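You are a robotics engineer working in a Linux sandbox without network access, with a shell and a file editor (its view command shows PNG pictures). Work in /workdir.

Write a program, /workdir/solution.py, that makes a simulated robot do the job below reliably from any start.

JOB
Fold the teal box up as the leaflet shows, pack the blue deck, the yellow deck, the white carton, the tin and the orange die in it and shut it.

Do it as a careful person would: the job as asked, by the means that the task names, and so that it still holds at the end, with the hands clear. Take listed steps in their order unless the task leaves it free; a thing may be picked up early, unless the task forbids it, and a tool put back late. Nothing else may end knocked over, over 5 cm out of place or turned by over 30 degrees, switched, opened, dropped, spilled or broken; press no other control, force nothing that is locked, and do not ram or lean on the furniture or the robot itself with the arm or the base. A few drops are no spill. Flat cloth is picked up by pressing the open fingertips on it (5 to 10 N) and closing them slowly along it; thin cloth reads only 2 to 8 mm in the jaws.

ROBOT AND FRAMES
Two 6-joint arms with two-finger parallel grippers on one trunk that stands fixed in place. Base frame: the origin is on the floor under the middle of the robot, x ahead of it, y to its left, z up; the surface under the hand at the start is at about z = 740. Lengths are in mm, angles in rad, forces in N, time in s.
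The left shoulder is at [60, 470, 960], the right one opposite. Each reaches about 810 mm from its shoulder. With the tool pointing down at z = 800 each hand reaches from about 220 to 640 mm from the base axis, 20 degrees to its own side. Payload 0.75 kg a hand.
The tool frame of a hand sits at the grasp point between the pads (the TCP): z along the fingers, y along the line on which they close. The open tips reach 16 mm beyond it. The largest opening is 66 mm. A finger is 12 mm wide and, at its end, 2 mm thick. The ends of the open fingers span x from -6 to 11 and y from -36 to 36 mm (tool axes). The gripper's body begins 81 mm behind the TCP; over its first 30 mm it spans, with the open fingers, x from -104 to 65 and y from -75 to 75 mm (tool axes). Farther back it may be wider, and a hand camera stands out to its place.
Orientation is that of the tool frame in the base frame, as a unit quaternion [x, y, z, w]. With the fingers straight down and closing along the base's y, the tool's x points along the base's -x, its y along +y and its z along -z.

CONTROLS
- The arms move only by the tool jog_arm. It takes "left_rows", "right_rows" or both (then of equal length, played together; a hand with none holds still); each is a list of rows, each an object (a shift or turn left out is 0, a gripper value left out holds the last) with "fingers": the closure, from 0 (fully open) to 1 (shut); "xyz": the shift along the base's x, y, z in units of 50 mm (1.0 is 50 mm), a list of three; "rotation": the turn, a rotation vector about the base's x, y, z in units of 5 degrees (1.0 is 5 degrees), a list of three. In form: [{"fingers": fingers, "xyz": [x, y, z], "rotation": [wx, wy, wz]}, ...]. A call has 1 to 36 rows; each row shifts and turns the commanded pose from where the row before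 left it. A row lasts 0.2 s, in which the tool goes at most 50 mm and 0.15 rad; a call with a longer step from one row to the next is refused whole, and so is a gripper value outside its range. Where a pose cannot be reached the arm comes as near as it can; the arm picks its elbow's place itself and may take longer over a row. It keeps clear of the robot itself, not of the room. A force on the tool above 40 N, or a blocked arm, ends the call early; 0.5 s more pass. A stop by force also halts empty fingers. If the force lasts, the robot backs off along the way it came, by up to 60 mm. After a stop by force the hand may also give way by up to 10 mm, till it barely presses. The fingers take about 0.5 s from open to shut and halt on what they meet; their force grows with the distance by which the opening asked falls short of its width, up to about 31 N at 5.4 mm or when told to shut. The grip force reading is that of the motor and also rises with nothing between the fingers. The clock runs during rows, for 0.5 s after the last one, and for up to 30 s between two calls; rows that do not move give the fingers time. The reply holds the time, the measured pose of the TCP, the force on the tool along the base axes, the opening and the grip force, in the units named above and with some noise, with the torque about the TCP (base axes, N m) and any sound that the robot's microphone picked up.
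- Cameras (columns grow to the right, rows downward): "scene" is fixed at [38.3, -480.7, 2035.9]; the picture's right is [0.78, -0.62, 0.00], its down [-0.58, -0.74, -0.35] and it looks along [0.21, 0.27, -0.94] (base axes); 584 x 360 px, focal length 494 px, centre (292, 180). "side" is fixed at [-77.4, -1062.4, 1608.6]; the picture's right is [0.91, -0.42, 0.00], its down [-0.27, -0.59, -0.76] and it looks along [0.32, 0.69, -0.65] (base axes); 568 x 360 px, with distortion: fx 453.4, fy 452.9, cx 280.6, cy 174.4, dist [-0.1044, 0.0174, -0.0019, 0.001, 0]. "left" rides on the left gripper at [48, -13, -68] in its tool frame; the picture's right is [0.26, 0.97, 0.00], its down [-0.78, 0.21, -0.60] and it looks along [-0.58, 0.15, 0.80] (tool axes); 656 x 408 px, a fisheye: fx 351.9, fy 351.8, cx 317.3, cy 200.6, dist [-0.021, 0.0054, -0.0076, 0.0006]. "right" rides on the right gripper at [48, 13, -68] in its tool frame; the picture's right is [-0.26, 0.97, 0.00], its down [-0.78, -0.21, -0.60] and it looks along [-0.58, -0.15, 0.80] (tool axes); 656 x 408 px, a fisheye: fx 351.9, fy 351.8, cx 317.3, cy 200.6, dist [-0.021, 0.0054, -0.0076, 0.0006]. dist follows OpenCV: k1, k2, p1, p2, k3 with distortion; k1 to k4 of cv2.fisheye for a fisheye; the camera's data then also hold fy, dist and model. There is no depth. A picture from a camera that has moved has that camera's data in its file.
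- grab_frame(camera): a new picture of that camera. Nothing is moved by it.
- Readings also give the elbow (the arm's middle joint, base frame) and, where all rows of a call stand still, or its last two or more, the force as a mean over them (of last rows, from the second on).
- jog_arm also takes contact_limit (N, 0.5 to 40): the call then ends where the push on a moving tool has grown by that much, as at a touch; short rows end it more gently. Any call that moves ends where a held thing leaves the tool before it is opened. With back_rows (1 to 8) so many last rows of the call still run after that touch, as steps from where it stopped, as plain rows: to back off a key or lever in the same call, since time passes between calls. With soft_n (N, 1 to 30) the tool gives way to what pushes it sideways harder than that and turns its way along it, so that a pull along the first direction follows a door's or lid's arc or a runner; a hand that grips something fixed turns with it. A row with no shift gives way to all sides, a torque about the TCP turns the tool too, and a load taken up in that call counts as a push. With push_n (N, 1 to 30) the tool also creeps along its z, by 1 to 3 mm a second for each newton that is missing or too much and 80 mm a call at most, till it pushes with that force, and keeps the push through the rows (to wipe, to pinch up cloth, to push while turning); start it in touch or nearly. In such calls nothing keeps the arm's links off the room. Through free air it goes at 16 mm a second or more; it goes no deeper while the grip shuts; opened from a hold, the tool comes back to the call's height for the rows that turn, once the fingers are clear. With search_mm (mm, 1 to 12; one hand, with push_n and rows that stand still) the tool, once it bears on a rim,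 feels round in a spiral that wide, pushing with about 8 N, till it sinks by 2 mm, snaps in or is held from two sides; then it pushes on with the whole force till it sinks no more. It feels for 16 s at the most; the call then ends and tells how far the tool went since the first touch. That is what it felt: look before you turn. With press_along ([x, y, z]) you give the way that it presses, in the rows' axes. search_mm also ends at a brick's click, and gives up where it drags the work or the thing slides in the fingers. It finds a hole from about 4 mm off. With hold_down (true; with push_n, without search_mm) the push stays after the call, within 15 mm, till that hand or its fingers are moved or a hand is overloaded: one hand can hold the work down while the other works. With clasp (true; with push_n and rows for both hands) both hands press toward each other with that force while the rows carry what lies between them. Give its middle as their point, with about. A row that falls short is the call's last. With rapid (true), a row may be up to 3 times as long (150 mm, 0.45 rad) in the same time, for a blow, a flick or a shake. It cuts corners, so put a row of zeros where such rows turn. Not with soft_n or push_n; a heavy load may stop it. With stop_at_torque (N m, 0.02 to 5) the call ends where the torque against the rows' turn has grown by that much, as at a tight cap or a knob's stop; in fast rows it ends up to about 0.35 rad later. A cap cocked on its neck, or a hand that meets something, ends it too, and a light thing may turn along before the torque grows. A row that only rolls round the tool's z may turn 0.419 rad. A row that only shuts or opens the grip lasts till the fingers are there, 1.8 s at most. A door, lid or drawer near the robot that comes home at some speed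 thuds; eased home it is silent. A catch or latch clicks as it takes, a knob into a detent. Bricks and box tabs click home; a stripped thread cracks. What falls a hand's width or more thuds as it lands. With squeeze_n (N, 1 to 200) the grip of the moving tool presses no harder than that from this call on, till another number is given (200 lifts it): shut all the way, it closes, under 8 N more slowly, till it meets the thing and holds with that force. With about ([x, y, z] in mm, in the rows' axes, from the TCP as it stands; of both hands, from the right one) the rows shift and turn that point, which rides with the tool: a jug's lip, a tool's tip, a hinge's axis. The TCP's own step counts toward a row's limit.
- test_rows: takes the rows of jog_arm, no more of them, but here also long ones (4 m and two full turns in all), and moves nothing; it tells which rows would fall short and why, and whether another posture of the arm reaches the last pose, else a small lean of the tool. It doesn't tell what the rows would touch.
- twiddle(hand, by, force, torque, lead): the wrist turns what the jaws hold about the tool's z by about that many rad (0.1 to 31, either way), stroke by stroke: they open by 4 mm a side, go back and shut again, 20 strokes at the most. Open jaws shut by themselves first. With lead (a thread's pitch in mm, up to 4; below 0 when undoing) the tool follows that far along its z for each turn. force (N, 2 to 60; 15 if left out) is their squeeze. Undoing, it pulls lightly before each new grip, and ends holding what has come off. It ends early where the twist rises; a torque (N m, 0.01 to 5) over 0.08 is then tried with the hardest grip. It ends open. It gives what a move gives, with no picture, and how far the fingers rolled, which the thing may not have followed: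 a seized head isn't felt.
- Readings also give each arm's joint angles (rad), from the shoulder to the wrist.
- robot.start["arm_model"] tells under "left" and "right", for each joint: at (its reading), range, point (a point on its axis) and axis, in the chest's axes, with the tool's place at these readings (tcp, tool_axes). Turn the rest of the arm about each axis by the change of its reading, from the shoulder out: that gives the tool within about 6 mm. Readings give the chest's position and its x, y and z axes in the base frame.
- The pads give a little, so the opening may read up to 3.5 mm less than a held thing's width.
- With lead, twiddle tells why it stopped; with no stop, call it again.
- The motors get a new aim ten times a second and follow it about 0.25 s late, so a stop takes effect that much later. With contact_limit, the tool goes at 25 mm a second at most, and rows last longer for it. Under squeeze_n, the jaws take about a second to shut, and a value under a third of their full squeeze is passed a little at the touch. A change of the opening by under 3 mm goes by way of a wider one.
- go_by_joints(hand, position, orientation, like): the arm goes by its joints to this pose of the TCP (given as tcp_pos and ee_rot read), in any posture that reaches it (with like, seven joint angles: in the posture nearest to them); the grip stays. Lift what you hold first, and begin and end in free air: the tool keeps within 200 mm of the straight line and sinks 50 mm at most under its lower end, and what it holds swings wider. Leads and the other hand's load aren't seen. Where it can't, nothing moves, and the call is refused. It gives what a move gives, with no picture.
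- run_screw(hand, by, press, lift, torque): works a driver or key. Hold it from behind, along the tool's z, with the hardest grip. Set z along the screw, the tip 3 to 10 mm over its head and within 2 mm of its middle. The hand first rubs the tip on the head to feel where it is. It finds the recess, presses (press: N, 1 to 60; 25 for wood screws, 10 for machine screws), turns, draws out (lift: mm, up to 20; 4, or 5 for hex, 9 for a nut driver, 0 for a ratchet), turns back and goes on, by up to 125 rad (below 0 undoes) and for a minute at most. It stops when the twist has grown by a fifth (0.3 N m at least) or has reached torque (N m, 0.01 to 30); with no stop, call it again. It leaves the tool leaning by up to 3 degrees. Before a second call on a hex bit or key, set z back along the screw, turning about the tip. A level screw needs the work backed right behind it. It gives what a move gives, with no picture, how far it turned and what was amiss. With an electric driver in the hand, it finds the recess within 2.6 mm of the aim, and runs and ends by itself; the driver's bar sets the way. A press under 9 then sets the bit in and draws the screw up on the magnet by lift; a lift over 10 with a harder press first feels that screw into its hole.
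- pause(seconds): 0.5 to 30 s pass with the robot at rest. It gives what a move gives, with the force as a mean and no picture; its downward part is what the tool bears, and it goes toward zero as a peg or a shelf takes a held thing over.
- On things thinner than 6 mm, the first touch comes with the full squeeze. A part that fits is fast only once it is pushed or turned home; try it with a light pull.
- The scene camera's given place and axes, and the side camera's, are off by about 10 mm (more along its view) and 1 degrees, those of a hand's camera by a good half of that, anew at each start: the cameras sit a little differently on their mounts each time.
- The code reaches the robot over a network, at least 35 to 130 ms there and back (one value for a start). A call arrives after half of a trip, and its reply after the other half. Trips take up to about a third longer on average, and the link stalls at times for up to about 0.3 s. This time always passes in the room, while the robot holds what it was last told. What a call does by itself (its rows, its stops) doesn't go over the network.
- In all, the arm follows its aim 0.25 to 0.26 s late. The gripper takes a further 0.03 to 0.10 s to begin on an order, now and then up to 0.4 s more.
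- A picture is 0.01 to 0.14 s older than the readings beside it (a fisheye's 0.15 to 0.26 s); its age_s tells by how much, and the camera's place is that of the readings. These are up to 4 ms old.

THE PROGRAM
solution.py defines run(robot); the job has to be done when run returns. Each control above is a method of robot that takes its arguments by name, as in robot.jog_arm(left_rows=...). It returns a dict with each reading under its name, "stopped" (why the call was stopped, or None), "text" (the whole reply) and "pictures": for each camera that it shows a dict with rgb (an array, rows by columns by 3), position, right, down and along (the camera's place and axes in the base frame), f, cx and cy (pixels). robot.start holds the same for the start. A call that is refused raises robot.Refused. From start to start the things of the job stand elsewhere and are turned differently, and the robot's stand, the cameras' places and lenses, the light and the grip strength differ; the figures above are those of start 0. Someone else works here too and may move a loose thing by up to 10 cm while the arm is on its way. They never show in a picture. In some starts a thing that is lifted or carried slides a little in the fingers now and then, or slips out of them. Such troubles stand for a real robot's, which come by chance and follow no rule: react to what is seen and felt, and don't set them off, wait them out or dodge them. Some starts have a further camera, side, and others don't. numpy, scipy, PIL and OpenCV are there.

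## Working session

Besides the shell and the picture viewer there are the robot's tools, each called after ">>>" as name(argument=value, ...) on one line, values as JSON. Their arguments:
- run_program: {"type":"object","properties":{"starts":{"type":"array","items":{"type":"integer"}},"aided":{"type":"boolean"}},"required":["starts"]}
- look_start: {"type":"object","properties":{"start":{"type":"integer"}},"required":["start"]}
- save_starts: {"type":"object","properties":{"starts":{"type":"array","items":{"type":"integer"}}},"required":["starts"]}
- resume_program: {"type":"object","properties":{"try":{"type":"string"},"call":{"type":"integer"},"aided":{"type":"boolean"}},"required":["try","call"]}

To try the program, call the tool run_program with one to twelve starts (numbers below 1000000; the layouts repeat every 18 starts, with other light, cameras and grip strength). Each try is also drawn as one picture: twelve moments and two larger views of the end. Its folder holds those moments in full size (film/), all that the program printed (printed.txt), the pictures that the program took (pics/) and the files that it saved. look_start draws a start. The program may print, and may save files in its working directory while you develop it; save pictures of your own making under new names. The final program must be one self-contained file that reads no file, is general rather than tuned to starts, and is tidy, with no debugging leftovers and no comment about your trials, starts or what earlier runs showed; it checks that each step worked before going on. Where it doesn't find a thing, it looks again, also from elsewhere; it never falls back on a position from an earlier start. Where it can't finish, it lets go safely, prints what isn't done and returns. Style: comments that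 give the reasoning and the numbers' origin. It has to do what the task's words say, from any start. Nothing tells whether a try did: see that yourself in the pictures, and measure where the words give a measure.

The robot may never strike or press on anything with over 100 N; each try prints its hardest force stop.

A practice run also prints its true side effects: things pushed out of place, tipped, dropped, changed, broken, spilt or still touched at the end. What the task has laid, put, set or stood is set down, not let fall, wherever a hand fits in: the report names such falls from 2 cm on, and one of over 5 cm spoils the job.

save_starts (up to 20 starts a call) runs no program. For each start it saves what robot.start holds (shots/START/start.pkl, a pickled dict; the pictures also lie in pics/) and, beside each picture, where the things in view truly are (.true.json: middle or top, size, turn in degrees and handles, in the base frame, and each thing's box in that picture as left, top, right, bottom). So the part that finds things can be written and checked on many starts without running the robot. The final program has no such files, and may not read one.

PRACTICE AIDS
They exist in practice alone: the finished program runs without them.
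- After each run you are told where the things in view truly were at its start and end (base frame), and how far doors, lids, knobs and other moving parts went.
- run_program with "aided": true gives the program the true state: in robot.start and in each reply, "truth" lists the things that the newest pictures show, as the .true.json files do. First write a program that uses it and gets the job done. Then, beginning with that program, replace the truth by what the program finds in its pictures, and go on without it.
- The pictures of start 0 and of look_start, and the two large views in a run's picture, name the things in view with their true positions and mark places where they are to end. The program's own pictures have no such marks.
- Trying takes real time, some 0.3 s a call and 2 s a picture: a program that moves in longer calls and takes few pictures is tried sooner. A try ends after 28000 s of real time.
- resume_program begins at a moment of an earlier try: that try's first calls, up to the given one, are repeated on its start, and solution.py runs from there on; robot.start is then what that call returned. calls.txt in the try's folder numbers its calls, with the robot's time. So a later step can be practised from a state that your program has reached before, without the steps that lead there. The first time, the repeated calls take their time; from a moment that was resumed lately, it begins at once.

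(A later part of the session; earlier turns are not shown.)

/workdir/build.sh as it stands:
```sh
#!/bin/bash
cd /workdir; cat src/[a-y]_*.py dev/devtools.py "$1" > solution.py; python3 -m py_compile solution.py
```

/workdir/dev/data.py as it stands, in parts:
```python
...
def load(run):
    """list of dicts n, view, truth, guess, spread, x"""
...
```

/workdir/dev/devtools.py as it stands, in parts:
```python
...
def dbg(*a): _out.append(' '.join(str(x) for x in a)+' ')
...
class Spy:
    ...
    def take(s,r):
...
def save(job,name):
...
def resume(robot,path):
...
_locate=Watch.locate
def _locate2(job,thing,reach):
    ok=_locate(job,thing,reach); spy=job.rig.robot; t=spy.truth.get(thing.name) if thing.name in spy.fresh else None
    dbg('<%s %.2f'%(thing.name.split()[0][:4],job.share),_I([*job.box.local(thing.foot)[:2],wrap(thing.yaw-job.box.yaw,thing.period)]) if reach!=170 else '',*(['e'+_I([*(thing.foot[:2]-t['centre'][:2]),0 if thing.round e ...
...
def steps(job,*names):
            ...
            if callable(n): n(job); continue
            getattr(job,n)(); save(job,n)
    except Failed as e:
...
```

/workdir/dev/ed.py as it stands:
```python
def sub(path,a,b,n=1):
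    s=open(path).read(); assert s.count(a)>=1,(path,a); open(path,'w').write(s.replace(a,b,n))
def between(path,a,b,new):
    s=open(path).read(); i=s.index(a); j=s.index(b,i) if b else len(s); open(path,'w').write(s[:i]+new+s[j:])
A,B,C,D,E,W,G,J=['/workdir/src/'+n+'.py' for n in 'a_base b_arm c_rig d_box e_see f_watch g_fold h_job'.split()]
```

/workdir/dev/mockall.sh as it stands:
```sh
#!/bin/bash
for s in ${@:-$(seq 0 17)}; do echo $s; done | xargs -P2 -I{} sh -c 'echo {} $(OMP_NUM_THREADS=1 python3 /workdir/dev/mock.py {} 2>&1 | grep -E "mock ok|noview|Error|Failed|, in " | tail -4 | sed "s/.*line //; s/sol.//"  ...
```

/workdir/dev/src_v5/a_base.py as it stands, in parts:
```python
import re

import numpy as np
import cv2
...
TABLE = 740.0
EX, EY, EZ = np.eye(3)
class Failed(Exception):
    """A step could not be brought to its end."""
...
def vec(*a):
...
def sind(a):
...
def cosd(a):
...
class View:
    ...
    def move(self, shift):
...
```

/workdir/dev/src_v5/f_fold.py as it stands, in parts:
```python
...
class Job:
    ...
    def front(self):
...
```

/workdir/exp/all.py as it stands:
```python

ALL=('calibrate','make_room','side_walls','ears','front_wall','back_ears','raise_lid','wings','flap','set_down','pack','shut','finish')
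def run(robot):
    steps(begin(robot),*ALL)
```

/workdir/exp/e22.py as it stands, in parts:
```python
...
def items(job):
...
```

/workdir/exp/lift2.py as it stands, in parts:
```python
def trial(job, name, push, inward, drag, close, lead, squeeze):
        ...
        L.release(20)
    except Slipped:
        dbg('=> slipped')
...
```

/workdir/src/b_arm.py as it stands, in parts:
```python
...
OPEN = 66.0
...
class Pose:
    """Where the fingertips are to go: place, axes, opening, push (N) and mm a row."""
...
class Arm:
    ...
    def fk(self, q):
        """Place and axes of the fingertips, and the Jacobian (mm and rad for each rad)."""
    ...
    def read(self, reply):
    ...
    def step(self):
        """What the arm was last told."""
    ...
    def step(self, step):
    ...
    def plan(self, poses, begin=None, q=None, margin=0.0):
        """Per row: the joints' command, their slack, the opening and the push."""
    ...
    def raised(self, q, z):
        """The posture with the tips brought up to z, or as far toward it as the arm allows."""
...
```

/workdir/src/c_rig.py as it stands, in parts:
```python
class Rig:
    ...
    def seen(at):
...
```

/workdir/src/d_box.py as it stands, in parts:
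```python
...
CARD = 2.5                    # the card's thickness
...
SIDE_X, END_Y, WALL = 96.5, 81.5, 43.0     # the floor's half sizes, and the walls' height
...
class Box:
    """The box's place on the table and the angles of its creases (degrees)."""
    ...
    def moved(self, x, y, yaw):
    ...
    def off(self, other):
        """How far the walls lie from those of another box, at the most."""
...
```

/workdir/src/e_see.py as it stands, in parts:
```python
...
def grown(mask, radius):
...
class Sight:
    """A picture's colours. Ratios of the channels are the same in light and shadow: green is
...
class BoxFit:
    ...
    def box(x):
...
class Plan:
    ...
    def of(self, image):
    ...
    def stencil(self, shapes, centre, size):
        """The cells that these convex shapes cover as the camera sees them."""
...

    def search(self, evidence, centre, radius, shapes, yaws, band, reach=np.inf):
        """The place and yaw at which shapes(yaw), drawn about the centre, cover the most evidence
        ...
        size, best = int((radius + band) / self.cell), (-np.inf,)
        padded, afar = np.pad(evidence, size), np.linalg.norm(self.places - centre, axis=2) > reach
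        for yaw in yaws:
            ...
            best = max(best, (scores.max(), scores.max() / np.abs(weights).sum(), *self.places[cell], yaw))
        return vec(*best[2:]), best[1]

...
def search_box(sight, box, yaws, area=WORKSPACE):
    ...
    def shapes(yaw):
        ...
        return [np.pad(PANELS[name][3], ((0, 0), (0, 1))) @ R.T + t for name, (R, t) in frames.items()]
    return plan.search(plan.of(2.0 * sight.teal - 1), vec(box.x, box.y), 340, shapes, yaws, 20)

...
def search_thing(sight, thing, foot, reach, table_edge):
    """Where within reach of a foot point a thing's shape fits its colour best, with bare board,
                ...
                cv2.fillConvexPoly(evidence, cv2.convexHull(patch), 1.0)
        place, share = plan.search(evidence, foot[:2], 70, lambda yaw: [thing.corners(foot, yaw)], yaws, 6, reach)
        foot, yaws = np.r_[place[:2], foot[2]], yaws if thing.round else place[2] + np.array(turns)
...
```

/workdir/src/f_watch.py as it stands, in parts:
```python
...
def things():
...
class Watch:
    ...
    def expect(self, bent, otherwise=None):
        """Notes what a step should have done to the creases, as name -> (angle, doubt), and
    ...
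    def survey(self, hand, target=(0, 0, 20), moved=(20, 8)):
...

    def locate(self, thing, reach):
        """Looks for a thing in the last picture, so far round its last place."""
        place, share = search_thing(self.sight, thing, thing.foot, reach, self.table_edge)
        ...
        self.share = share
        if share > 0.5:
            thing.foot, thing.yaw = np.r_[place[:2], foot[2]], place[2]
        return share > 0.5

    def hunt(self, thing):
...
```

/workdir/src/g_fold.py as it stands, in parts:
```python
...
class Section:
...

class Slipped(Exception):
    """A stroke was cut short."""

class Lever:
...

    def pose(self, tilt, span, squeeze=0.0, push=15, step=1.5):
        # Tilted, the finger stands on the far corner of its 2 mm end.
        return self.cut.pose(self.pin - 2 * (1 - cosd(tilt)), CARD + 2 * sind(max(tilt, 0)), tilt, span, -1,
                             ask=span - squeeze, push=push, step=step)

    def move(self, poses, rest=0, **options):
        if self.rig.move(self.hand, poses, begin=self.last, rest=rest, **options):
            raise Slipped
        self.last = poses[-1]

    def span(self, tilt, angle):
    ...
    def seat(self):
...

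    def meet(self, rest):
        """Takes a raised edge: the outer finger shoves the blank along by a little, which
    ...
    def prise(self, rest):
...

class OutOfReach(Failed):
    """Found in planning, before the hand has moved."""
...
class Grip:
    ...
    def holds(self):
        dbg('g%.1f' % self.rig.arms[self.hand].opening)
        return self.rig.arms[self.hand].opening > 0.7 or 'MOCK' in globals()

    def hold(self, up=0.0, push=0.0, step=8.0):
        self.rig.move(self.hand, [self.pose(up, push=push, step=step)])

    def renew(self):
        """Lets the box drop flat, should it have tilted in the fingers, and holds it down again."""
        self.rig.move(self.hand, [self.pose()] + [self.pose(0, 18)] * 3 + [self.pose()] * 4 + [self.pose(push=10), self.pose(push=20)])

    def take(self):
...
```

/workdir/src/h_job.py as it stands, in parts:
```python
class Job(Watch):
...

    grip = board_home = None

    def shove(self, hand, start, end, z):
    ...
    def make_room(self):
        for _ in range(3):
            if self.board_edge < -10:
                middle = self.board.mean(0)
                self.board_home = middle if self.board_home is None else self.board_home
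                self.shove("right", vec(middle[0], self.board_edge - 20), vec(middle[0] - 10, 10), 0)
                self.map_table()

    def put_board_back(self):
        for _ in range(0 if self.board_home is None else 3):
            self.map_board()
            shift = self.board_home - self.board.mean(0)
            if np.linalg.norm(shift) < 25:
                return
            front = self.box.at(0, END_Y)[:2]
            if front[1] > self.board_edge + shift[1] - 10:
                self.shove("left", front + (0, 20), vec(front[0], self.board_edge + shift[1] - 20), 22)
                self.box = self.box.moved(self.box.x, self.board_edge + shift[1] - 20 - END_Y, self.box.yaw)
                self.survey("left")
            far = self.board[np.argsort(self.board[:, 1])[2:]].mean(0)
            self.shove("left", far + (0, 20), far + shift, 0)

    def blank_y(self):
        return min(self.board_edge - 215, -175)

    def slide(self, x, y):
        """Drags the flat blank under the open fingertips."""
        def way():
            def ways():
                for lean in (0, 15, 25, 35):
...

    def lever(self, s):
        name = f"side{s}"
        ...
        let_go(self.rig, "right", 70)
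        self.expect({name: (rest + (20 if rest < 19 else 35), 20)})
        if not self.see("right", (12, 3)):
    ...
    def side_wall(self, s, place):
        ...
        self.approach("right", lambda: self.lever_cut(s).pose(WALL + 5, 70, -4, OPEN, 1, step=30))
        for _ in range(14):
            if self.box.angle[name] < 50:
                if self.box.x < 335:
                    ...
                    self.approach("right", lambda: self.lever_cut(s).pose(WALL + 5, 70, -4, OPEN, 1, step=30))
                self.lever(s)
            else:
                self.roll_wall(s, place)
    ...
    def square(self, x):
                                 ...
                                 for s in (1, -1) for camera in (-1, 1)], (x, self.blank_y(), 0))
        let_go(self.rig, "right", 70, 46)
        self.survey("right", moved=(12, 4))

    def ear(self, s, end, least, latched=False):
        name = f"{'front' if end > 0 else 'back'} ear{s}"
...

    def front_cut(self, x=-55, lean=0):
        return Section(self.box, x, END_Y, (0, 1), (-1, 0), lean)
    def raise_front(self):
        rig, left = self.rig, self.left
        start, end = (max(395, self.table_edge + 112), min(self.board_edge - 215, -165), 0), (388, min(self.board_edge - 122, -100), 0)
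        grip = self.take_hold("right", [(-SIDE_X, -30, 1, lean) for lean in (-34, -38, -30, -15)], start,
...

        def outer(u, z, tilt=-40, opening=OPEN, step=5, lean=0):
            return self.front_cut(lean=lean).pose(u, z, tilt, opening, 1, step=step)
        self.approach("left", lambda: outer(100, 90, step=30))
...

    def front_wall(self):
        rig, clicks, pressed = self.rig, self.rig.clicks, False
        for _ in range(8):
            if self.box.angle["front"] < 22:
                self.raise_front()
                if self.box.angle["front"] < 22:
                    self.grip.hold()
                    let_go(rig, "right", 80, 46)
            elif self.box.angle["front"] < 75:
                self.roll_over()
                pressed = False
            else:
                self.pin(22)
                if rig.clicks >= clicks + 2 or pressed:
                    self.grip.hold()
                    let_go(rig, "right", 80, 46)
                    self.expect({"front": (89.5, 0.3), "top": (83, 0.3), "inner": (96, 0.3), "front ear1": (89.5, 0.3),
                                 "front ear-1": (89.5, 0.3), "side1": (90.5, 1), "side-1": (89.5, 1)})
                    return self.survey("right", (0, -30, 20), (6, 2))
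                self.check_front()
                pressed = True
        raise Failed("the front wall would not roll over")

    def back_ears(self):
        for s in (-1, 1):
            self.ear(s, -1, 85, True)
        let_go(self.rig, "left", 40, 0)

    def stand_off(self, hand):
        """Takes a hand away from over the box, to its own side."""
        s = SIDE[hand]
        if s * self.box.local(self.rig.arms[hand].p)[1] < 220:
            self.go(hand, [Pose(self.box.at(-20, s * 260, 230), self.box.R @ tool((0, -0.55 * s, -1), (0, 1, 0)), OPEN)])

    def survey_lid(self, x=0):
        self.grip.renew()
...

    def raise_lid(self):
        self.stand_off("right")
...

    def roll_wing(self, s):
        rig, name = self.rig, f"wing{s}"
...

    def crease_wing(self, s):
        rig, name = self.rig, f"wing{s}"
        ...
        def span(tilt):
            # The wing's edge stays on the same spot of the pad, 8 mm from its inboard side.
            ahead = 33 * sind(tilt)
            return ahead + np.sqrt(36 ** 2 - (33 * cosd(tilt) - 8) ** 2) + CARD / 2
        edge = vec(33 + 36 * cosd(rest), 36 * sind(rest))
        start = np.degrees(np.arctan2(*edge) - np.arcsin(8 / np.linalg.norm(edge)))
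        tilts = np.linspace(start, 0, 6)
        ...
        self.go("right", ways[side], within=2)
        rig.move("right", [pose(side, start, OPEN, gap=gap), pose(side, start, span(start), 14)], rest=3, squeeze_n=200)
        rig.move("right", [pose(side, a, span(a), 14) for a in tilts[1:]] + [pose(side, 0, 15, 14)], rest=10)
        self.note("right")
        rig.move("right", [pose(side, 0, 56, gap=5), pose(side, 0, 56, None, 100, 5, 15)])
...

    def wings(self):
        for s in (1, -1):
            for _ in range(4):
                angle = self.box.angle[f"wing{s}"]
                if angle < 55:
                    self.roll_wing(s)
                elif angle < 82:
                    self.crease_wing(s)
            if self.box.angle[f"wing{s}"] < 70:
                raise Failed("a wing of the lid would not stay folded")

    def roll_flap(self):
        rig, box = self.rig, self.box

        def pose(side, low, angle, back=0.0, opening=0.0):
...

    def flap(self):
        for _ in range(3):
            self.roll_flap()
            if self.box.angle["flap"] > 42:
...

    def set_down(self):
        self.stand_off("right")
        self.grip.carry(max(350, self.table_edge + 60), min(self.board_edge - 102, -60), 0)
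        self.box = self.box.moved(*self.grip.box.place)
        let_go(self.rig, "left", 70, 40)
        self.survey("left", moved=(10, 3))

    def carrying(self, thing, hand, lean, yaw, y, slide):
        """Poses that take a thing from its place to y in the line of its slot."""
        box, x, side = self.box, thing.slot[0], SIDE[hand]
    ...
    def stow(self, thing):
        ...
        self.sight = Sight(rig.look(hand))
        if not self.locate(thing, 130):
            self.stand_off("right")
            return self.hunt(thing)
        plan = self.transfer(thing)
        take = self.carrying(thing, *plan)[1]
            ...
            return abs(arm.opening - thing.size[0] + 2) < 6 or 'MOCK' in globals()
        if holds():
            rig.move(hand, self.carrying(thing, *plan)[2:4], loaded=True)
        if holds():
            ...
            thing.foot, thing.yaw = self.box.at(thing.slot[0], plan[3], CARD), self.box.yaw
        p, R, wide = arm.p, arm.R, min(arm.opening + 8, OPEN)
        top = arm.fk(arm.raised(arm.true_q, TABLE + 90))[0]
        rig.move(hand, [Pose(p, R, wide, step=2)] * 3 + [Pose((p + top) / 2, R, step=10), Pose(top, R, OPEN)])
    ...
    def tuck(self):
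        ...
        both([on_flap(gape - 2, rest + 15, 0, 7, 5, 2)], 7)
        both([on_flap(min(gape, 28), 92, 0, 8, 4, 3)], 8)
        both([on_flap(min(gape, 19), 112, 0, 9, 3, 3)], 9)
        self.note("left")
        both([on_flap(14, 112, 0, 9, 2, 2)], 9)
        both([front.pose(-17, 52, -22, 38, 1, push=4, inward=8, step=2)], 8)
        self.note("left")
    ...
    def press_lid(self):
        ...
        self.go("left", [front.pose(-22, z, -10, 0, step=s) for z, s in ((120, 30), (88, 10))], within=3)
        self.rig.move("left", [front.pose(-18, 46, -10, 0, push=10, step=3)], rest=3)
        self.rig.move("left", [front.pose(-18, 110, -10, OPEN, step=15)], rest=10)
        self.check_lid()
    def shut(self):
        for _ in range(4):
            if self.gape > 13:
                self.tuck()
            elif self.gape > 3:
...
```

View /tmp/a.png

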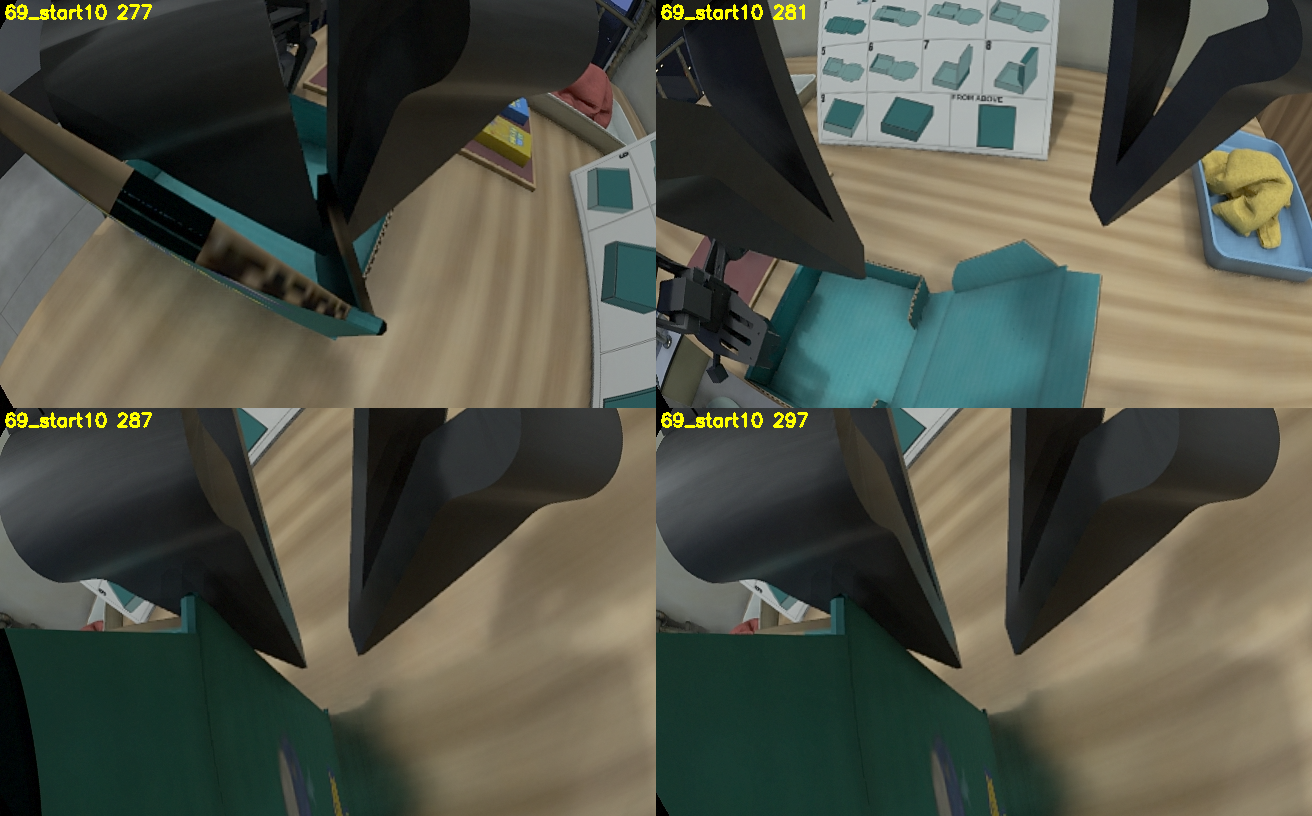

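```bash
cd /workdir; cp -r src dev/src_069; cat > /tmp/e1.py <<'EOF'
exec(open('/workdir/dev/ed.py').read())
# --- firm first stroke
sub(G,'''    def pose(self, tilt, span, squeeze=0.0, push=15, step=1.5):''','''    def pose(self, tilt, span, squeeze=0.0, push=15, step=1.5, inward=0):''')
sub(G,'''ask=span - squeeze, push=push, step=step)''','''ask=span - squeeze, push=push, step=step, inward=inward)''')
sub(G,'''    def meet(self, rest):''','''    def wrench(self, push):
        """A firmer first stroke, for an edge that slips off in the gentle one: the hand presses
        harder, and draws the outer finger against the edge while it rocks."""
        self.seat()
        wide, poses = self.arm.opening, []
        self.pin += 5
        for k, tilt in enumerate((self.level, -1, 1, 4, 8, 12, 16, 20)):
            span = (wide - WALL) * cosd(tilt) + WALL * cosd(0.3 * tilt + 3)
            self.pin -= 2.5 if k > 1 else 0.5
            poses.append(self.pose(tilt, span, np.interp(k, (0, 2, 7), (2.5, 5, 15)), np.interp(k, (0, 2), (22, push)),
                                   99, np.interp(k, (0, 2), (3, 10))))
        self.move(poses, squeeze_n=16)
        self.move([self.pose(20, self.arm.opening, push=9, step=3)])
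        self.release(20)

    def meet(self, rest):''')
between(J,'    def lever(self, s):','        except Slipped:','''    def lever(self, s, firm):
        name = f"side{s}"
        rest, lever = self.box.angle[name], Lever(self.rig, "right", self.lever_cut(s), WALL)
        try:
            if rest < 10 and firm:
                dbg('firm')
                lever.wrench(29 + 3 * s)
            elif rest < 19:
                lever.prise(rest)
            else:
                lever.turn_over(rest)
''')
sub(J,'''        self.expect({name: (rest + (20 if rest < 19 else 35), 20)})''','''        self.expect({name: (rest + (5 if rest < 10 and firm else 20 if rest < 19 else 35), 20)})''')
sub(J,'''        for _ in range(14):
            if self.box.angle[name] < 50:''','''        for k in range(14):
            if self.box.angle[name] < 50:''')
sub(J,'''                self.lever(s)
''','''                self.lever(s, firm=k % 2 == (s < 0))
''')
# --- grip
sub(G,'''class Slipped(Exception):
    """A stroke was cut short."""''','''class Slipped(Failed):
    """A stroke was cut short, or the card has left the fingers."""''')
sub(G,'''            raise Slipped
        self.last''','''            raise Slipped("a stroke on a side wall was stopped")
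        self.last''')
sub(G,'''                return
        raise Slipped
''','''                return
        raise Slipped("the fingers find no hold on the flat blank")
''')
sub(G,'''    def hold(self, up=0.0, push=0.0, step=8.0):
        self.rig.move(self.hand, [self.pose(up, push=push, step=step)])
''','''    def check(self):
        if not self.holds:
            raise Slipped("the box has slipped out of the fingers")

    def hold(self, up=0.0, push=0.0, step=8.0):
        self.check()
        self.rig.move(self.hand, [self.pose(up, push=push, step=step)])
        self.check()
''')
sub(G,'''        dbg('g%.1f' % self.rig.arms[self.hand].opening)
''','')
sub(G,'''        self.rig.move(self.hand, [self.pose()] + [self.pose(0, 18)] * 3 + [self.pose()] * 4 + [self.pose(push=10), self.pose(push=20)])
''','''        self.check()
        self.rig.move(self.hand, [self.pose()] + [self.pose(0, 18)] * 3 + [self.pose()] * 4 + [self.pose(push=10), self.pose(push=20)])
        self.check()
''')
sub(G,'''class OutOfReach(Failed):''','''def back_off(rig, hand):
    """Takes a hand out of whatever it is in: back along its fingers, then up."""
    arm = rig.arms[hand]
    p, R = arm.p, arm.R
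    with suppress(Failed):
        rig.move(hand, [Pose(p + 2 * EZ, R, min(arm.opening + 10, OPEN), step=1)], rest=2, squeeze_n=200)
        rig.move(hand, [Pose(p - 60 * R[:, 2], R, step=10)])
    top, R, _ = arm.fk(arm.raised(arm.true_q, TABLE + 130))
    with suppress(Failed):
        rig.move(hand, [Pose(top, R, OPEN, step=15)])


class OutOfReach(Failed):''')
sub(A,'import re\n','import re\nfrom contextlib import suppress\n')

sub(J,'''    grip = board_home = None
''','''    grip = load = board_home = None

    def release(self):
        """Sets the box down, if a hand still holds it, and lets go of it."""
        grip, self.grip = self.grip, None
        if grip:
            if grip.holds:
                self.rig.move(grip.hand, [grip.pose()])
            let_go(self.rig, grip.hand, 75, 44)

    def withdraw(self):
        """Sets down what is held, and takes both hands off the work."""
        if self.load:
            hand, self.load = self.load, None
            arm = self.rig.arms[hand]
            with suppress(Failed):
                self.rig.move(hand, [Pose((*arm.p[:2], TABLE + 10), arm.R, step=4)], loaded=True, contact_limit=8)
        for hand, arm in self.rig.arms.items():
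            if arm.p[2] < TABLE + 220 and not (self.grip and self.grip.hand == hand):
                back_off(self.rig, hand)
        with suppress(Failed):
            self.release()

    def attempt(self, step, creases):
        """Does a step. Where it fails, the hands let go, the box is measured afresh with the
        creases that the step works on in doubt, and the step goes on from what is seen."""
        for tries in range(3):
            try:
                if tries and creases:
                    self.stand_off("left")
                    self.expect({name: (self.box.angle[name], 25) for name in creases})
                    self.survey("right", (0, -60, 30), (40, 15))
                return step()
            except (Failed, self.rig.robot.Refused) as trouble:
                dbg('RETRY', trouble, '\\n')
                reason = trouble
                self.withdraw()
        raise Failed(reason)
''')
sub(J,'''        let_go(self.rig, "right", 70, 46)
        self.survey("right", moved=(12, 4))

    def ear(''','''        self.release()
        self.survey("right", moved=(12, 4))

    def ear(''')
between(J,'''        for _ in range(3):
            grips = (Grip(self.rig, hand''','''    def front_cut(''','''        for _ in range(3):
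            if not self.grip:
                grips = (Grip(self.rig, hand, self.box, *spot) for spot in spots)
                self.grip = first(self.rig.arms[hand], ((g, [g.pose(60), g.pose(), g.pose(box=Box(*place)), *later(g)]) for g in grips))
                self.grip.take()
            if self.grip.holds:
                self.grip.carry(*place)
                self.box = self.box.moved(*place)
            if self.grip.holds:
                return self.grip
            self.release()
            self.survey(hand)
        raise Failed("the box can't be held")

    def hold_side(self, *places):
        """The right hand takes the near side wall and carries the box to the first of these places."""
        return self.take_hold("right", [(-SIDE_X, -30, 1, lean) for lean in (-34, -38, -30, -15)], places[0],
                              lambda grip: [grip.cut(Box(*place)).holding(78, 13) for place in places])

    def hold_front(self, *place):
        """The left hand takes the front wall and carries the box to a place."""
        self.stand_off("right")
        return self.take_hold("left", [(-45, 78, -1, lean) for lean in (10, 18, 25)], place)

    def front_place(self):
        return 388, min(self.board_edge - 122, -100), 0

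''')
between(J,'''        start, end = (max(397''' if 0 else '''        start, end = (max(395''','''
        def outer(u, z, tilt=-40''','''        end = self.front_place()
        grip = self.hold_side((max(395, self.table_edge + 112), min(self.board_edge - 215, -165), 0), end)
''')
between(J,'    def front_wall(self):','    def stand_off(','''    def front_wall(self):
        rig, clicks, pressed = self.rig, self.rig.clicks, False
        for _ in range(8):
            if self.box.angle["front"] < 22:
                self.release()
                self.raise_front()
            elif not self.grip:
                self.hold_side(self.front_place()).hold(push=20)
                self.survey("left", (0, 60, 20), (10, 3))
            elif self.box.angle["front"] < 75:
                self.roll_over()
                pressed = False
            else:
                self.pin(22)
                if rig.clicks >= clicks + 2 or pressed:
                    self.release()
                    self.expect({"front": (89.5, 0.3), "top": (83, 0.3), "inner": (96, 0.3), "front ear1": (89.5, 0.3),
                                 "front ear-1": (89.5, 0.3), "side1": (90.5, 1), "side-1": (89.5, 1)})
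                    return self.survey("right", (0, -30, 20), (6, 2))
                self.check_front()
                pressed = True
        raise Failed("the front wall would not roll over")

    def back_ears(self):
        if not self.left.push.any():
            self.hold_front(*self.front_place())
            self.release()
            self.survey("left", moved=(10, 3))
            self.pin(22)
            self.survey("right", (0, -30, 20), (10, 3))
        for s in (-1, 1):
            self.ear(s, -1, 85, True)
        let_go(self.rig, "left", 40, 0)

''')
between(J,'    def raise_lid(self):','    def roll_wing(','''    def hold_for_lid(self):
        if not self.grip:
            self.hold_front(405, min(self.board_edge - 115, -100), 0)
            if self.box.angle["back"] > 22:
                self.survey_lid()

    def raise_lid(self):
        self.hold_for_lid()
        for _ in range(3):
            if self.box.angle["back"] <= 22:
                self.lift_lid()
        if self.box.angle["back"] <= 22:
            raise Failed("the back wall would not come up")

''')
# --- wings
sub(J,'    def crease_wing(self, s):','    def crease_wing(self, s, spot, squeeze):')
sub(J,'''            # The wing's edge stays on the same spot of the pad, 8 mm from its inboard side.
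            ahead = 33 * sind(tilt)
            return ahead + np.sqrt(36 ** 2 - (33 * cosd(tilt) - 8) ** 2) + CARD / 2''','''            # The wing's edge stays on the same spot of the pad, so far from its inboard side.
            return 33 * sind(tilt) + np.sqrt(36 ** 2 - (33 * cosd(tilt) - spot) ** 2) + CARD / 2''')
sub(J,'np.arcsin(8 / np.linalg.norm(edge))','np.arcsin(spot / np.linalg.norm(edge))')
sub(J,'''pose(side, start, span(start), 14)], rest=3, squeeze_n=200)
        rig.move("right", [pose(side, a, span(a), 14) for a in tilts[1:]] + [pose(side, 0, 15, 14)], rest=10)
''','''pose(side, start, span(start), 14)], rest=4, squeeze_n=squeeze)
        dbg('crease', spot, squeeze, '%.0f/%.0f' % (self.right.opening, span(start)))
        rig.move("right", [pose(side, a, span(a), 14) for a in tilts[1:]])
        dbg('%.0f/%.0f' % (self.right.opening, span(0)))
        rig.move("right", [pose(side, 0, 15, 14)], rest=10, squeeze_n=200)
''')
between(J,'    def wings(self):','    def roll_flap(','''    def wings(self):
        self.hold_for_lid()
        for s in (1, -1):
            ways = iter(((10, 14), (13, 14), (8, 200), (12, 200), (8, 9)))
            for _ in range(5):
                angle = self.box.angle[f"wing{s}"]
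                if angle < 55:
                    self.roll_wing(s)
                elif angle < 82:
                    self.crease_wing(s, *next(ways))
            if self.box.angle[f"wing{s}"] < 77:
                raise Failed("a wing of the lid would not stay folded")

''')
sub(J,'''    def flap(self):
''','''    def flap(self):
        self.hold_for_lid()
''')
between(J,'    def set_down(self):','    def carrying(','''    def set_down(self):
        place = max(350, self.table_edge + 60), min(self.board_edge - 102, -60), 0
        self.hold_front(*place)
        self.release()
        self.survey("left", moved=(10, 3))
        if self.box.off(Box(*place)) > 40:
            raise Failed("the box is not where both hands reach into it")

''')
# --- stow
sub(J,'''        if holds():
            rig.move(hand, self.carrying(thing, *plan)[2:4], loaded=True)''','''        self.load = hand
        if holds():
            rig.move(hand, self.carrying(thing, *plan)[2:4], loaded=True)''')
sub(J,'''        p, R, wide = arm.p, arm.R, min(arm.opening + 8, OPEN)
''','''        self.load = None
        p, R, wide = arm.p, arm.R, min(arm.opening + 8, OPEN)
''')
sub(J,'''        if not self.locate(thing, 130):
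            self.stand_off("right")
            self.hunt(thing)
''','''        if not self.locate(thing, 130, expected=True):
            self.stand_off("right")
            self.hunt(thing)
''')
sub(W,'''    def locate(self, thing, reach):
        """Looks for a thing in the last picture, so far round its last place."""''','''    def locate(self, thing, reach, expected=False):
        """Looks for a thing in the last picture, so far round its last place. Where it has just
        been set down, a weaker match will do."""''')
sub(W,'''        if share > 0.5:
            thing.foot, thing.yaw = np.r_[place[:2], foot[2]], place[2]
        return share > 0.5''','''        found = share > (0.33 if expected and np.linalg.norm(foot - thing.foot) < 12 else 0.5)
        if found:
            thing.foot, thing.yaw = np.r_[place[:2], foot[2]], place[2]
        return found''')
sub('/workdir/dev/devtools.py','''def _locate2(job,thing,reach):
    ok=_locate(job,thing,reach);''','''def _locate2(job,thing,reach,**k):
    ok=_locate(job,thing,reach,**k);''')
sub(E,'''    def search(self, evidence, centre, radius, shapes, yaws, band, reach=np.inf):''','''    def search(self, evidence, around, centre, radius, shapes, yaws, band, reach=np.inf):''')
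between(E,'''        padded, afar =''','''        return vec(*best[2:]), best[1]''','''        afar = np.linalg.norm(self.places - centre, axis=2) > reach
        for yaw in yaws:
            inside = self.stencil(shapes(yaw), centre, size).astype(np.float32)
            rim = np.float32(0.7) * (grown(inside, int(band / self.cell)) - inside)
            scores = (cv2.matchTemplate(np.pad(evidence, size), inside, cv2.TM_CCORR)
                      - cv2.matchTemplate(np.pad(around, size), rim, cv2.TM_CCORR) - 1e6 * afar)
            cell = np.unravel_index(scores.argmax(), scores.shape)
            best = max(best, (scores.max(), scores.max() / (inside + rim).sum(), *self.places[cell], yaw))
''')
sub(E,'''    return plan.search(plan.of(2.0 * sight.teal - 1), vec(box.x, box.y), 340, shapes, yaws, 20)''','''    teal = plan.of(2.0 * sight.teal - 1)
    return plan.search(teal, teal, vec(box.x, box.y), 340, shapes, yaws, 20)''')
sub(E,'''        place, share = plan.search(evidence, foot[:2], 70,''','''        around = np.where(plan.of(np.any(owns, axis=0)), evidence, -plan.of(bare))
        place, share = plan.search(evidence, around, foot[:2], 70,''')
# --- tuck
sub(J,'''        both([on_flap(min(gape, 28), 92, 0, 8, 4, 3)], 8)
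        both([on_flap(min(gape, 19), 112, 0, 9, 3, 3)], 9)''','''        both([on_flap(min(gape, 28), 92, 0, 11, 4, 3)], 11)
        both([on_flap(min(gape, 19), 112, 0, 14, 3, 3)], 14)''')
sub(J,'''        both([on_flap(14, 112, 0, 9, 2, 2)], 9)
        both([front.pose(-17, 52, -22, 38, 1, push=4, inward=8, step=2)], 8)''','''        both([on_flap(14, 112, 0, 14, 2, 2)], 14)
        both([front.pose(-17, 52, -22, 38, 1, push=4, inward=11, step=2)], 11)''')
sub(J,'''push=10, step=3)], rest=3)
        self.rig.move("left", [front.pose(-18, 110''','''push=10, step=3)], rest=3, contact_limit=16)
        self.rig.move("left", [front.pose(-18, 110''')
sub(J,'''            if self.gape > 13:
''','''            if self.gape > 7.5 or self.box.angle["flap"] < 70:
''')
open(J,'a').write('''

SIDES, LID = ("side1", "side-1"), ("back", "lid", "flap")
EARS = [f"{end} ear{s}" for end in ("front", "back") for s in (1, -1)]
# Each step, the creases that it works on, and what it does in words.
STEPS = [(Job.calibrate, (), "find the blank"),
         (Job.make_room, (), "make room for the blank"),
         (Job.side_walls, SIDES, "fold the side walls up"),
         (Job.ears, EARS, "fold the ears in"),
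         (Job.front_wall, ("front", "top", "inner"), "roll the front wall over"),
         (Job.back_ears, EARS[2:], "set the back ears square"),
         (Job.raise_lid, LID, "raise the back wall and the lid"),
         (Job.wings, (*LID, "wing1", "wing-1"), "fold the lid's wings"),
         (Job.flap, LID, "fold the tuck flap"),
         (Job.set_down, LID, "set the box beside the board"),
         (Job.pack, LID, "pack the things"),
         (Job.shut, LID, "shut the lid"),
         (Job.finish, (), "put the board back and take the hands away")]
''')
sub('/workdir/dev/devtools.py','''            getattr(job,n)(); save(job,n)''','''            if 'MOCK' in globals(): getattr(job,n)()
            else: job.attempt(getattr(job,n),[c for s,c,_ in STEPS if s.__name__==n][0])
            save(job,n)''')
EOF
python3 /tmp/e1.py && head -20 src/a_base.py && grep -n "def grown" -A4 src/*.py && ./build.sh exp/all.py && cat dev/things_test.py && time dev/mockall.sh
```

```text
import re
from contextlib import suppress

import numpy as np
import cv2
from scipy.ndimage import gaussian_filter1d, map_coordinates
from scipy.optimize import least_squares
from scipy.spatial import cKDTree
from scipy.spatial.transform import Rotation

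HANDS = ("left", "right")
TABLE = 740.0
EX, EY, EZ = np.eye(3)


class Failed(Exception):
    """A step could not be brought to its end."""


# ---------------------------------------------------------------- geometry
src/e_see.py:18:def grown(mask, radius):
src/e_see.py-19-    return cv2.dilate(mask.astype(np.uint8), disc(radius)) > 0
src/e_see.py-20-
src/e_see.py-21-
src/e_see.py-22-def outlines(mask):
exec(open('/workdir/dev/data.py').read())
import sys
bad=0; out={}
for pat in sys.argv[1:]:
  for run in sorted(glob.glob('/workdir/runs/'+pat)):
    vs=load(os.path.basename(run)); sc=[v for v in vs if v['view'].name=='scene'][2:3]
    near=[v for v in vs if v['view'].name!='scene' and 'guess' not in v and v['n']>280]
    for v in sc+near:
        view=v['view']; s=Sight(view)
        for t in things():
            tr=v['truth'].get(t.name)
            if not tr: continue
            c=np.array(tr['centre']); foot=c-[0,0,t.size[2]/2]
            if view.name!='scene' and (np.linalg.norm((c-view.tips)[:2])>30 or view.opening<60): continue
            p,sh=search_thing(s,t,foot+[8,-6,0],170 if view.name=='scene' else 130,190)
            out.setdefault((t.name,view.name=='scene'),[]).append(sh)
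            e=np.linalg.norm(p[:2]-c[:2])
            if sh<0.6 or e>20: print(run[-8:],v['n'],view.name,t.name,'%.2f e%.0f'%(sh,e))
        if view.name=='scene' and 'red parts board' in v['truth']:
            b=find_board(s); print(run[-7:],'board',(b.mean(0)-v['truth']['red parts board']['centre'][:2]).round(),table_edge(s),end='; ')
print()
for k,x in out.items(): print(k,len(x),np.percentile(x,[0,10,50]).round(2)*100)
0 2171, in steps 1982, in pack 1970, in stow TypeError: <lambda>() got an unexpected keyword argument 'expected'
1 2171, in steps 1982, in pack 1970, in stow TypeError: <lambda>() got an unexpected keyword argument 'expected'
2 2171, in steps 1982, in pack 1970, in stow TypeError: <lambda>() got an unexpected keyword argument 'expected'
3 2171, in steps 1982, in pack 1970, in stow TypeError: <lambda>() got an unexpected keyword argument 'expected'
4 2171, in steps 1982, in pack 1970, in stow TypeError: <lambda>() got an unexpected keyword argument 'expected'
5 2171, in steps 1982, in pack 1970, in stow TypeError: <lambda>() got an unexpected keyword argument 'expected'
6 2171, in steps 1982, in pack 1970, in stow TypeError: <lambda>() got an unexpected keyword argument 'expected'
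7 2171, in steps 1982, in pack 1970, in stow TypeError: <lambda>() got an unexpected keyword argument 'expected'
8 2171, in steps 1982, in pack 1970, in stow TypeError: <lambda>() got an unexpected keyword argument 'expected'
9 2171, in steps 1982, in pack 1970, in stow TypeError: <lambda>() got an unexpected keyword argument 'expected'
10 2171, in steps 1982, in pack 1970, in stow TypeError: <lambda>() got an unexpected keyword argument 'expected'
11 2171, in steps 1982, in pack 1970, in stow TypeError: <lambda>() got an unexpected keyword argument 'expected'
12 2171, in steps 1982, in pack 1970, in stow TypeError: <lambda>() got an unexpected keyword argument 'expected'
13 2171, in steps 1982, in pack 1970, in stow TypeError: <lambda>() got an unexpected keyword argument 'expected'
14 2171, in steps 1982, in pack 1970, in stow TypeError: <lambda>() got an unexpected keyword argument 'expected'
15 2171, in steps 1982, in pack 1970, in stow TypeError: <lambda>() got an unexpected keyword argument 'expected'
16 2171, in steps 1982, in pack 1970, in stow TypeError: <lambda>() got an unexpected keyword argument 'expected'
17 2171, in steps 1982, in pack 1970, in stow TypeError: <lambda>() got an unexpected keyword argument 'expected'
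real	1m34.067s
user	3m4.926s
sys	0m1.463s
```

```bash
cd /workdir; grep -n "locate" dev/mock.py; sed -i 's/locate=lambda \([a-z,]*\):/locate=lambda \1,**k:/' dev/mock.py; grep -n "locate" dev/mock.py; (dev/mockall.sh > /tmp/mock.txt; python3 dev/things_test.py '069_start1*' '069_start[358]' > /tmp/things.txt 2>&1); cat /tmp/mock.txt /tmp/things.txt
cat > exp/w10.py <<'EOF'
def run(robot):
    job=resume(robot,'069_start10/ck_raise_lid.pkl')
    steps(job,'wings')
EOF
./build.sh exp/w10.py
```

```text
44:W.calibrate=cal; W.see=see; W.locate=lambda *a:True
44:W.calibrate=cal; W.see=see; W.locate=lambda *a:True
0 2171, in steps 1982, in pack 1970, in stow TypeError: <lambda>() got an unexpected keyword argument 'expected'
1 2171, in steps 1982, in pack 1970, in stow TypeError: <lambda>() got an unexpected keyword argument 'expected'
2 2171, in steps 1982, in pack 1970, in stow TypeError: <lambda>() got an unexpected keyword argument 'expected'
3 2171, in steps 1982, in pack 1970, in stow TypeError: <lambda>() got an unexpected keyword argument 'expected'
4 2171, in steps 1982, in pack 1970, in stow TypeError: <lambda>() got an unexpected keyword argument 'expected'
5 2171, in steps 1982, in pack 1970, in stow TypeError: <lambda>() got an unexpected keyword argument 'expected'
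6 2171, in steps 1982, in pack 1970, in stow TypeError: <lambda>() got an unexpected keyword argument 'expected'
7 2171, in steps 1982, in pack 1970, in stow TypeError: <lambda>() got an unexpected keyword argument 'expected'
8 2171, in steps 1982, in pack 1970, in stow TypeError: <lambda>() got an unexpected keyword argument 'expected'
9 2171, in steps 1982, in pack 1970, in stow TypeError: <lambda>() got an unexpected keyword argument 'expected'
10 2171, in steps 1982, in pack 1970, in stow TypeError: <lambda>() got an unexpected keyword argument 'expected'
11 2171, in steps 1982, in pack 1970, in stow TypeError: <lambda>() got an unexpected keyword argument 'expected'
12 2171, in steps 1982, in pack 1970, in stow TypeError: <lambda>() got an unexpected keyword argument 'expected'
13 2171, in steps 1982, in pack 1970, in stow TypeError: <lambda>() got an unexpected keyword argument 'expected'
14 2171, in steps 1982, in pack 1970, in stow TypeError: <lambda>() got an unexpected keyword argument 'expected'
15 2171, in steps 1982, in pack 1970, in stow TypeError: <lambda>() got an unexpected keyword argument 'expected'
16 2171, in steps 1982, in pack 1970, in stow TypeError: <lambda>() got an unexpected keyword argument 'expected'
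17 2171, in steps 1982, in pack 1970, in stow TypeError: <lambda>() got an unexpected keyword argument 'expected'
_start15 25 scene orange die 0.19 e79
9_start5 338 right blue deck 0.60 e4

('blue deck', True) 8 [87. 87. 89.]
('yellow deck', True) 8 [88. 89. 92.]
('white carton', True) 8 [83. 87. 92.]
('tin', True) 8 [75. 77. 83.]
('orange die', True) 8 [19. 52. 80.]
('blue deck', False) 6 [60. 63. 69.]
('yellow deck', False) 8 [72. 73. 77.]
('white carton', False) 12 [73. 77. 84.]
('tin', False) 8 [88. 88. 89.]
('orange die', False) 8 [87. 88. 91.]
```

```bash
cd /workdir; sed -i 's/W.locate=lambda \*a:True/W.locate=lambda *a,**k:True/' dev/mock.py; ./build.sh exp/all.py; dev/mockall.sh 0 5 10 16; 
cat > /tmp/t.py <<'EOF'
exec(open('/workdir/dev/data.py').read())
vs=load('069_start10')
for v in vs:
    if v['n']<400 or v['view'].name=='scene': continue
    t=things()[3]; tr=v['truth'].get(t.name)
    if not tr: continue
    c=np.array(tr['centre']); foot=c-[0,0,12]
    p,sh=search_thing(Sight(v['view']),t,foot+[4,-3,0],130,190)
    print(v['n'],'%.2f e%.0f'%(sh,np.linalg.norm(p[:2]-c[:2])),end='; ')
EOF
python3 /tmp/t.py
cat > exp/w10.py <<'EOF'
def run(robot):
    job=resume(robot,'069_start10/ck_raise_lid.pkl')
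    steps(job,'wings')
EOF
./build.sh exp/w10.py
```

```text
0 mock ok
5 mock ok
10 mock ok
16 mock ok
402 0.89 e3; 404 0.90 e5; 406 0.87 e6; 408 0.86 e7; 410 0.65 e14; 412 0.04 e121; 414 0.08 e78; 416 0.89 e6; 418 0.05 e135; 420 0.00 e145; 422 0.00 e143; 
```

>>> resume_program(try="069_start10", call=271, aided=true)

```text
start 10: the program ran to its end; ended at 852 s after 4 calls; force stops 1, the hardest at 40 N; side effects: none; picture: runs/072_start10/film.png
truly, at the start (base frame, mm): teal box middle [450.0, -134.0, 741.0], turned -172.0 degrees; blue deck middle [593.0, 206.0, 758.0], turned -87.0 degrees; teal box inside top [451.0, -136.0, 743.0], turned -172.0 degrees; yellow deck middle [593.0, 110.0, 758.0], turned -94.0 degrees; white carton middle [493.0, 110.0, 762.0], turned -85.0 degrees; tin middle [493.0, 206.0, 761.0], turned -90.0 degrees; orange die middle [403.0, 158.0, 761.0], turned -76.0 degrees; teal box right front ear middle [318.0, -47.0, 741.0], turned to -0.0 degrees (shut 90.0, open 0.0); teal box right side middle [333.0, -151.0, 741.0], turned to 0.0 degrees (shut 90.0, open 0.0); teal box front wall middle [435.0, -32.0, 741.0], turned to -0.0 degrees (shut 90.0, open 0.0); teal box wall top middle [432.0, -7.0, 741.0], turned to -0.0 degrees (shut 90.0, open 0.0); teal box inner wall middle [428.0, 17.0, 741.0], turned to 0.0 degrees (shut 90.0, open 0.0); teal box right back ear middle [349.0, -253.0, 741.0], turned to 0.0 degrees (shut 90.0, open 0.0); teal box back wall middle [465.0, -236.0, 741.0], turned to -0.0 degrees (shut 90.0, open 0.0); red parts board middle [498.0, 158.0, 744.0], turned -90.0 degrees; teal box left front ear middle [552.0, -13.0, 741.0], turned to -0.0 degrees (shut 90.0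, open 0.0)
truly, at the end (base frame, mm): teal box middle [356.0, -161.0, 742.0], turned -176.0 degrees; blue deck middle [593.0, 206.0, 758.0], turned -87.0 degrees; teal box inside top [356.0, -162.0, 743.0], turned -176.0 degrees; yellow deck middle [593.0, 110.0, 758.0], turned -94.0 degrees; white carton middle [493.0, 110.0, 762.0], turned -85.0 degrees; tin middle [493.0, 206.0, 761.0], turned -90.0 degrees; orange die middle [403.0, 158.0, 761.0], turned -76.0 degrees; red parts board middle [498.0, 158.0, 744.0], turned -90.0 degrees; teal box inner wall middle [345.0, -8.0, 742.0], turned to 0.6 degrees (shut 90.0, open 0.0); teal box wall top middle [347.0, -33.0, 742.0], turned to -0.3 degrees (shut 90.0, open 0.0); teal box front wall middle [349.0, -58.0, 742.0], turned to -0.4 degrees (shut 90.0, open 0.0); teal box left front ear middle [466.0, -47.0, 742.0], turned to 0.3 degrees (shut 90.0, open 0.0); teal box right front ear middle [231.0, -64.0, 742.0], turned to -0.1 degrees (shut 90.0, open 0.0); teal box left side middle [474.0, -152.0, 742.0], turned to 0.3 degrees (shut 90.0, open 0.0); teal box right side middle [238.0, -169.0, 742.0], turned to 0.1 degrees (shut 90.0, open 0.0)
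truly, parts that move: teal box right front ear turns from 90 (shut) to 0 (open) degrees: -0 at the start, -0.1 to -0 on the way, -0.1 at the end; teal box right side turns from 90 (shut) to 0 (open) degrees: 0 at the start, 0 to 0.1 on the way, 0.1 at the end; teal box front wall turns from 90 (shut) to 0 (open) degrees: -0 at the start, -0.4 to 0.4 on the way, -0.4 at the end; teal box wall top turns from 90 (shut) to 0 (open) degrees: -0 at the start, -0.3 to 0.3 on the way, -0.3 at the end; teal box inner wall turns from 90 (shut) to 0 (open) degrees: 0 at the start, -0.2 to 0.6 on the way, 0.6 at the end; teal box right back ear turns from 90 (shut) to 0 (open) degrees: 0 at the start, 0 to 0.2 on the way, 0.2 at the end; teal box back wall turns from 90 (shut) to 0 (open) degrees: -0 at the start, -0 to 0.2 on the way, 0.1 at the end; teal box left front ear turns from 90 (shut) to 0 (open) degrees: -0 at the start, -0 to 0.3 on the way, 0.3 at the end
FAILED wings the right arm can't reach [ 283. -293. 1272.]
```

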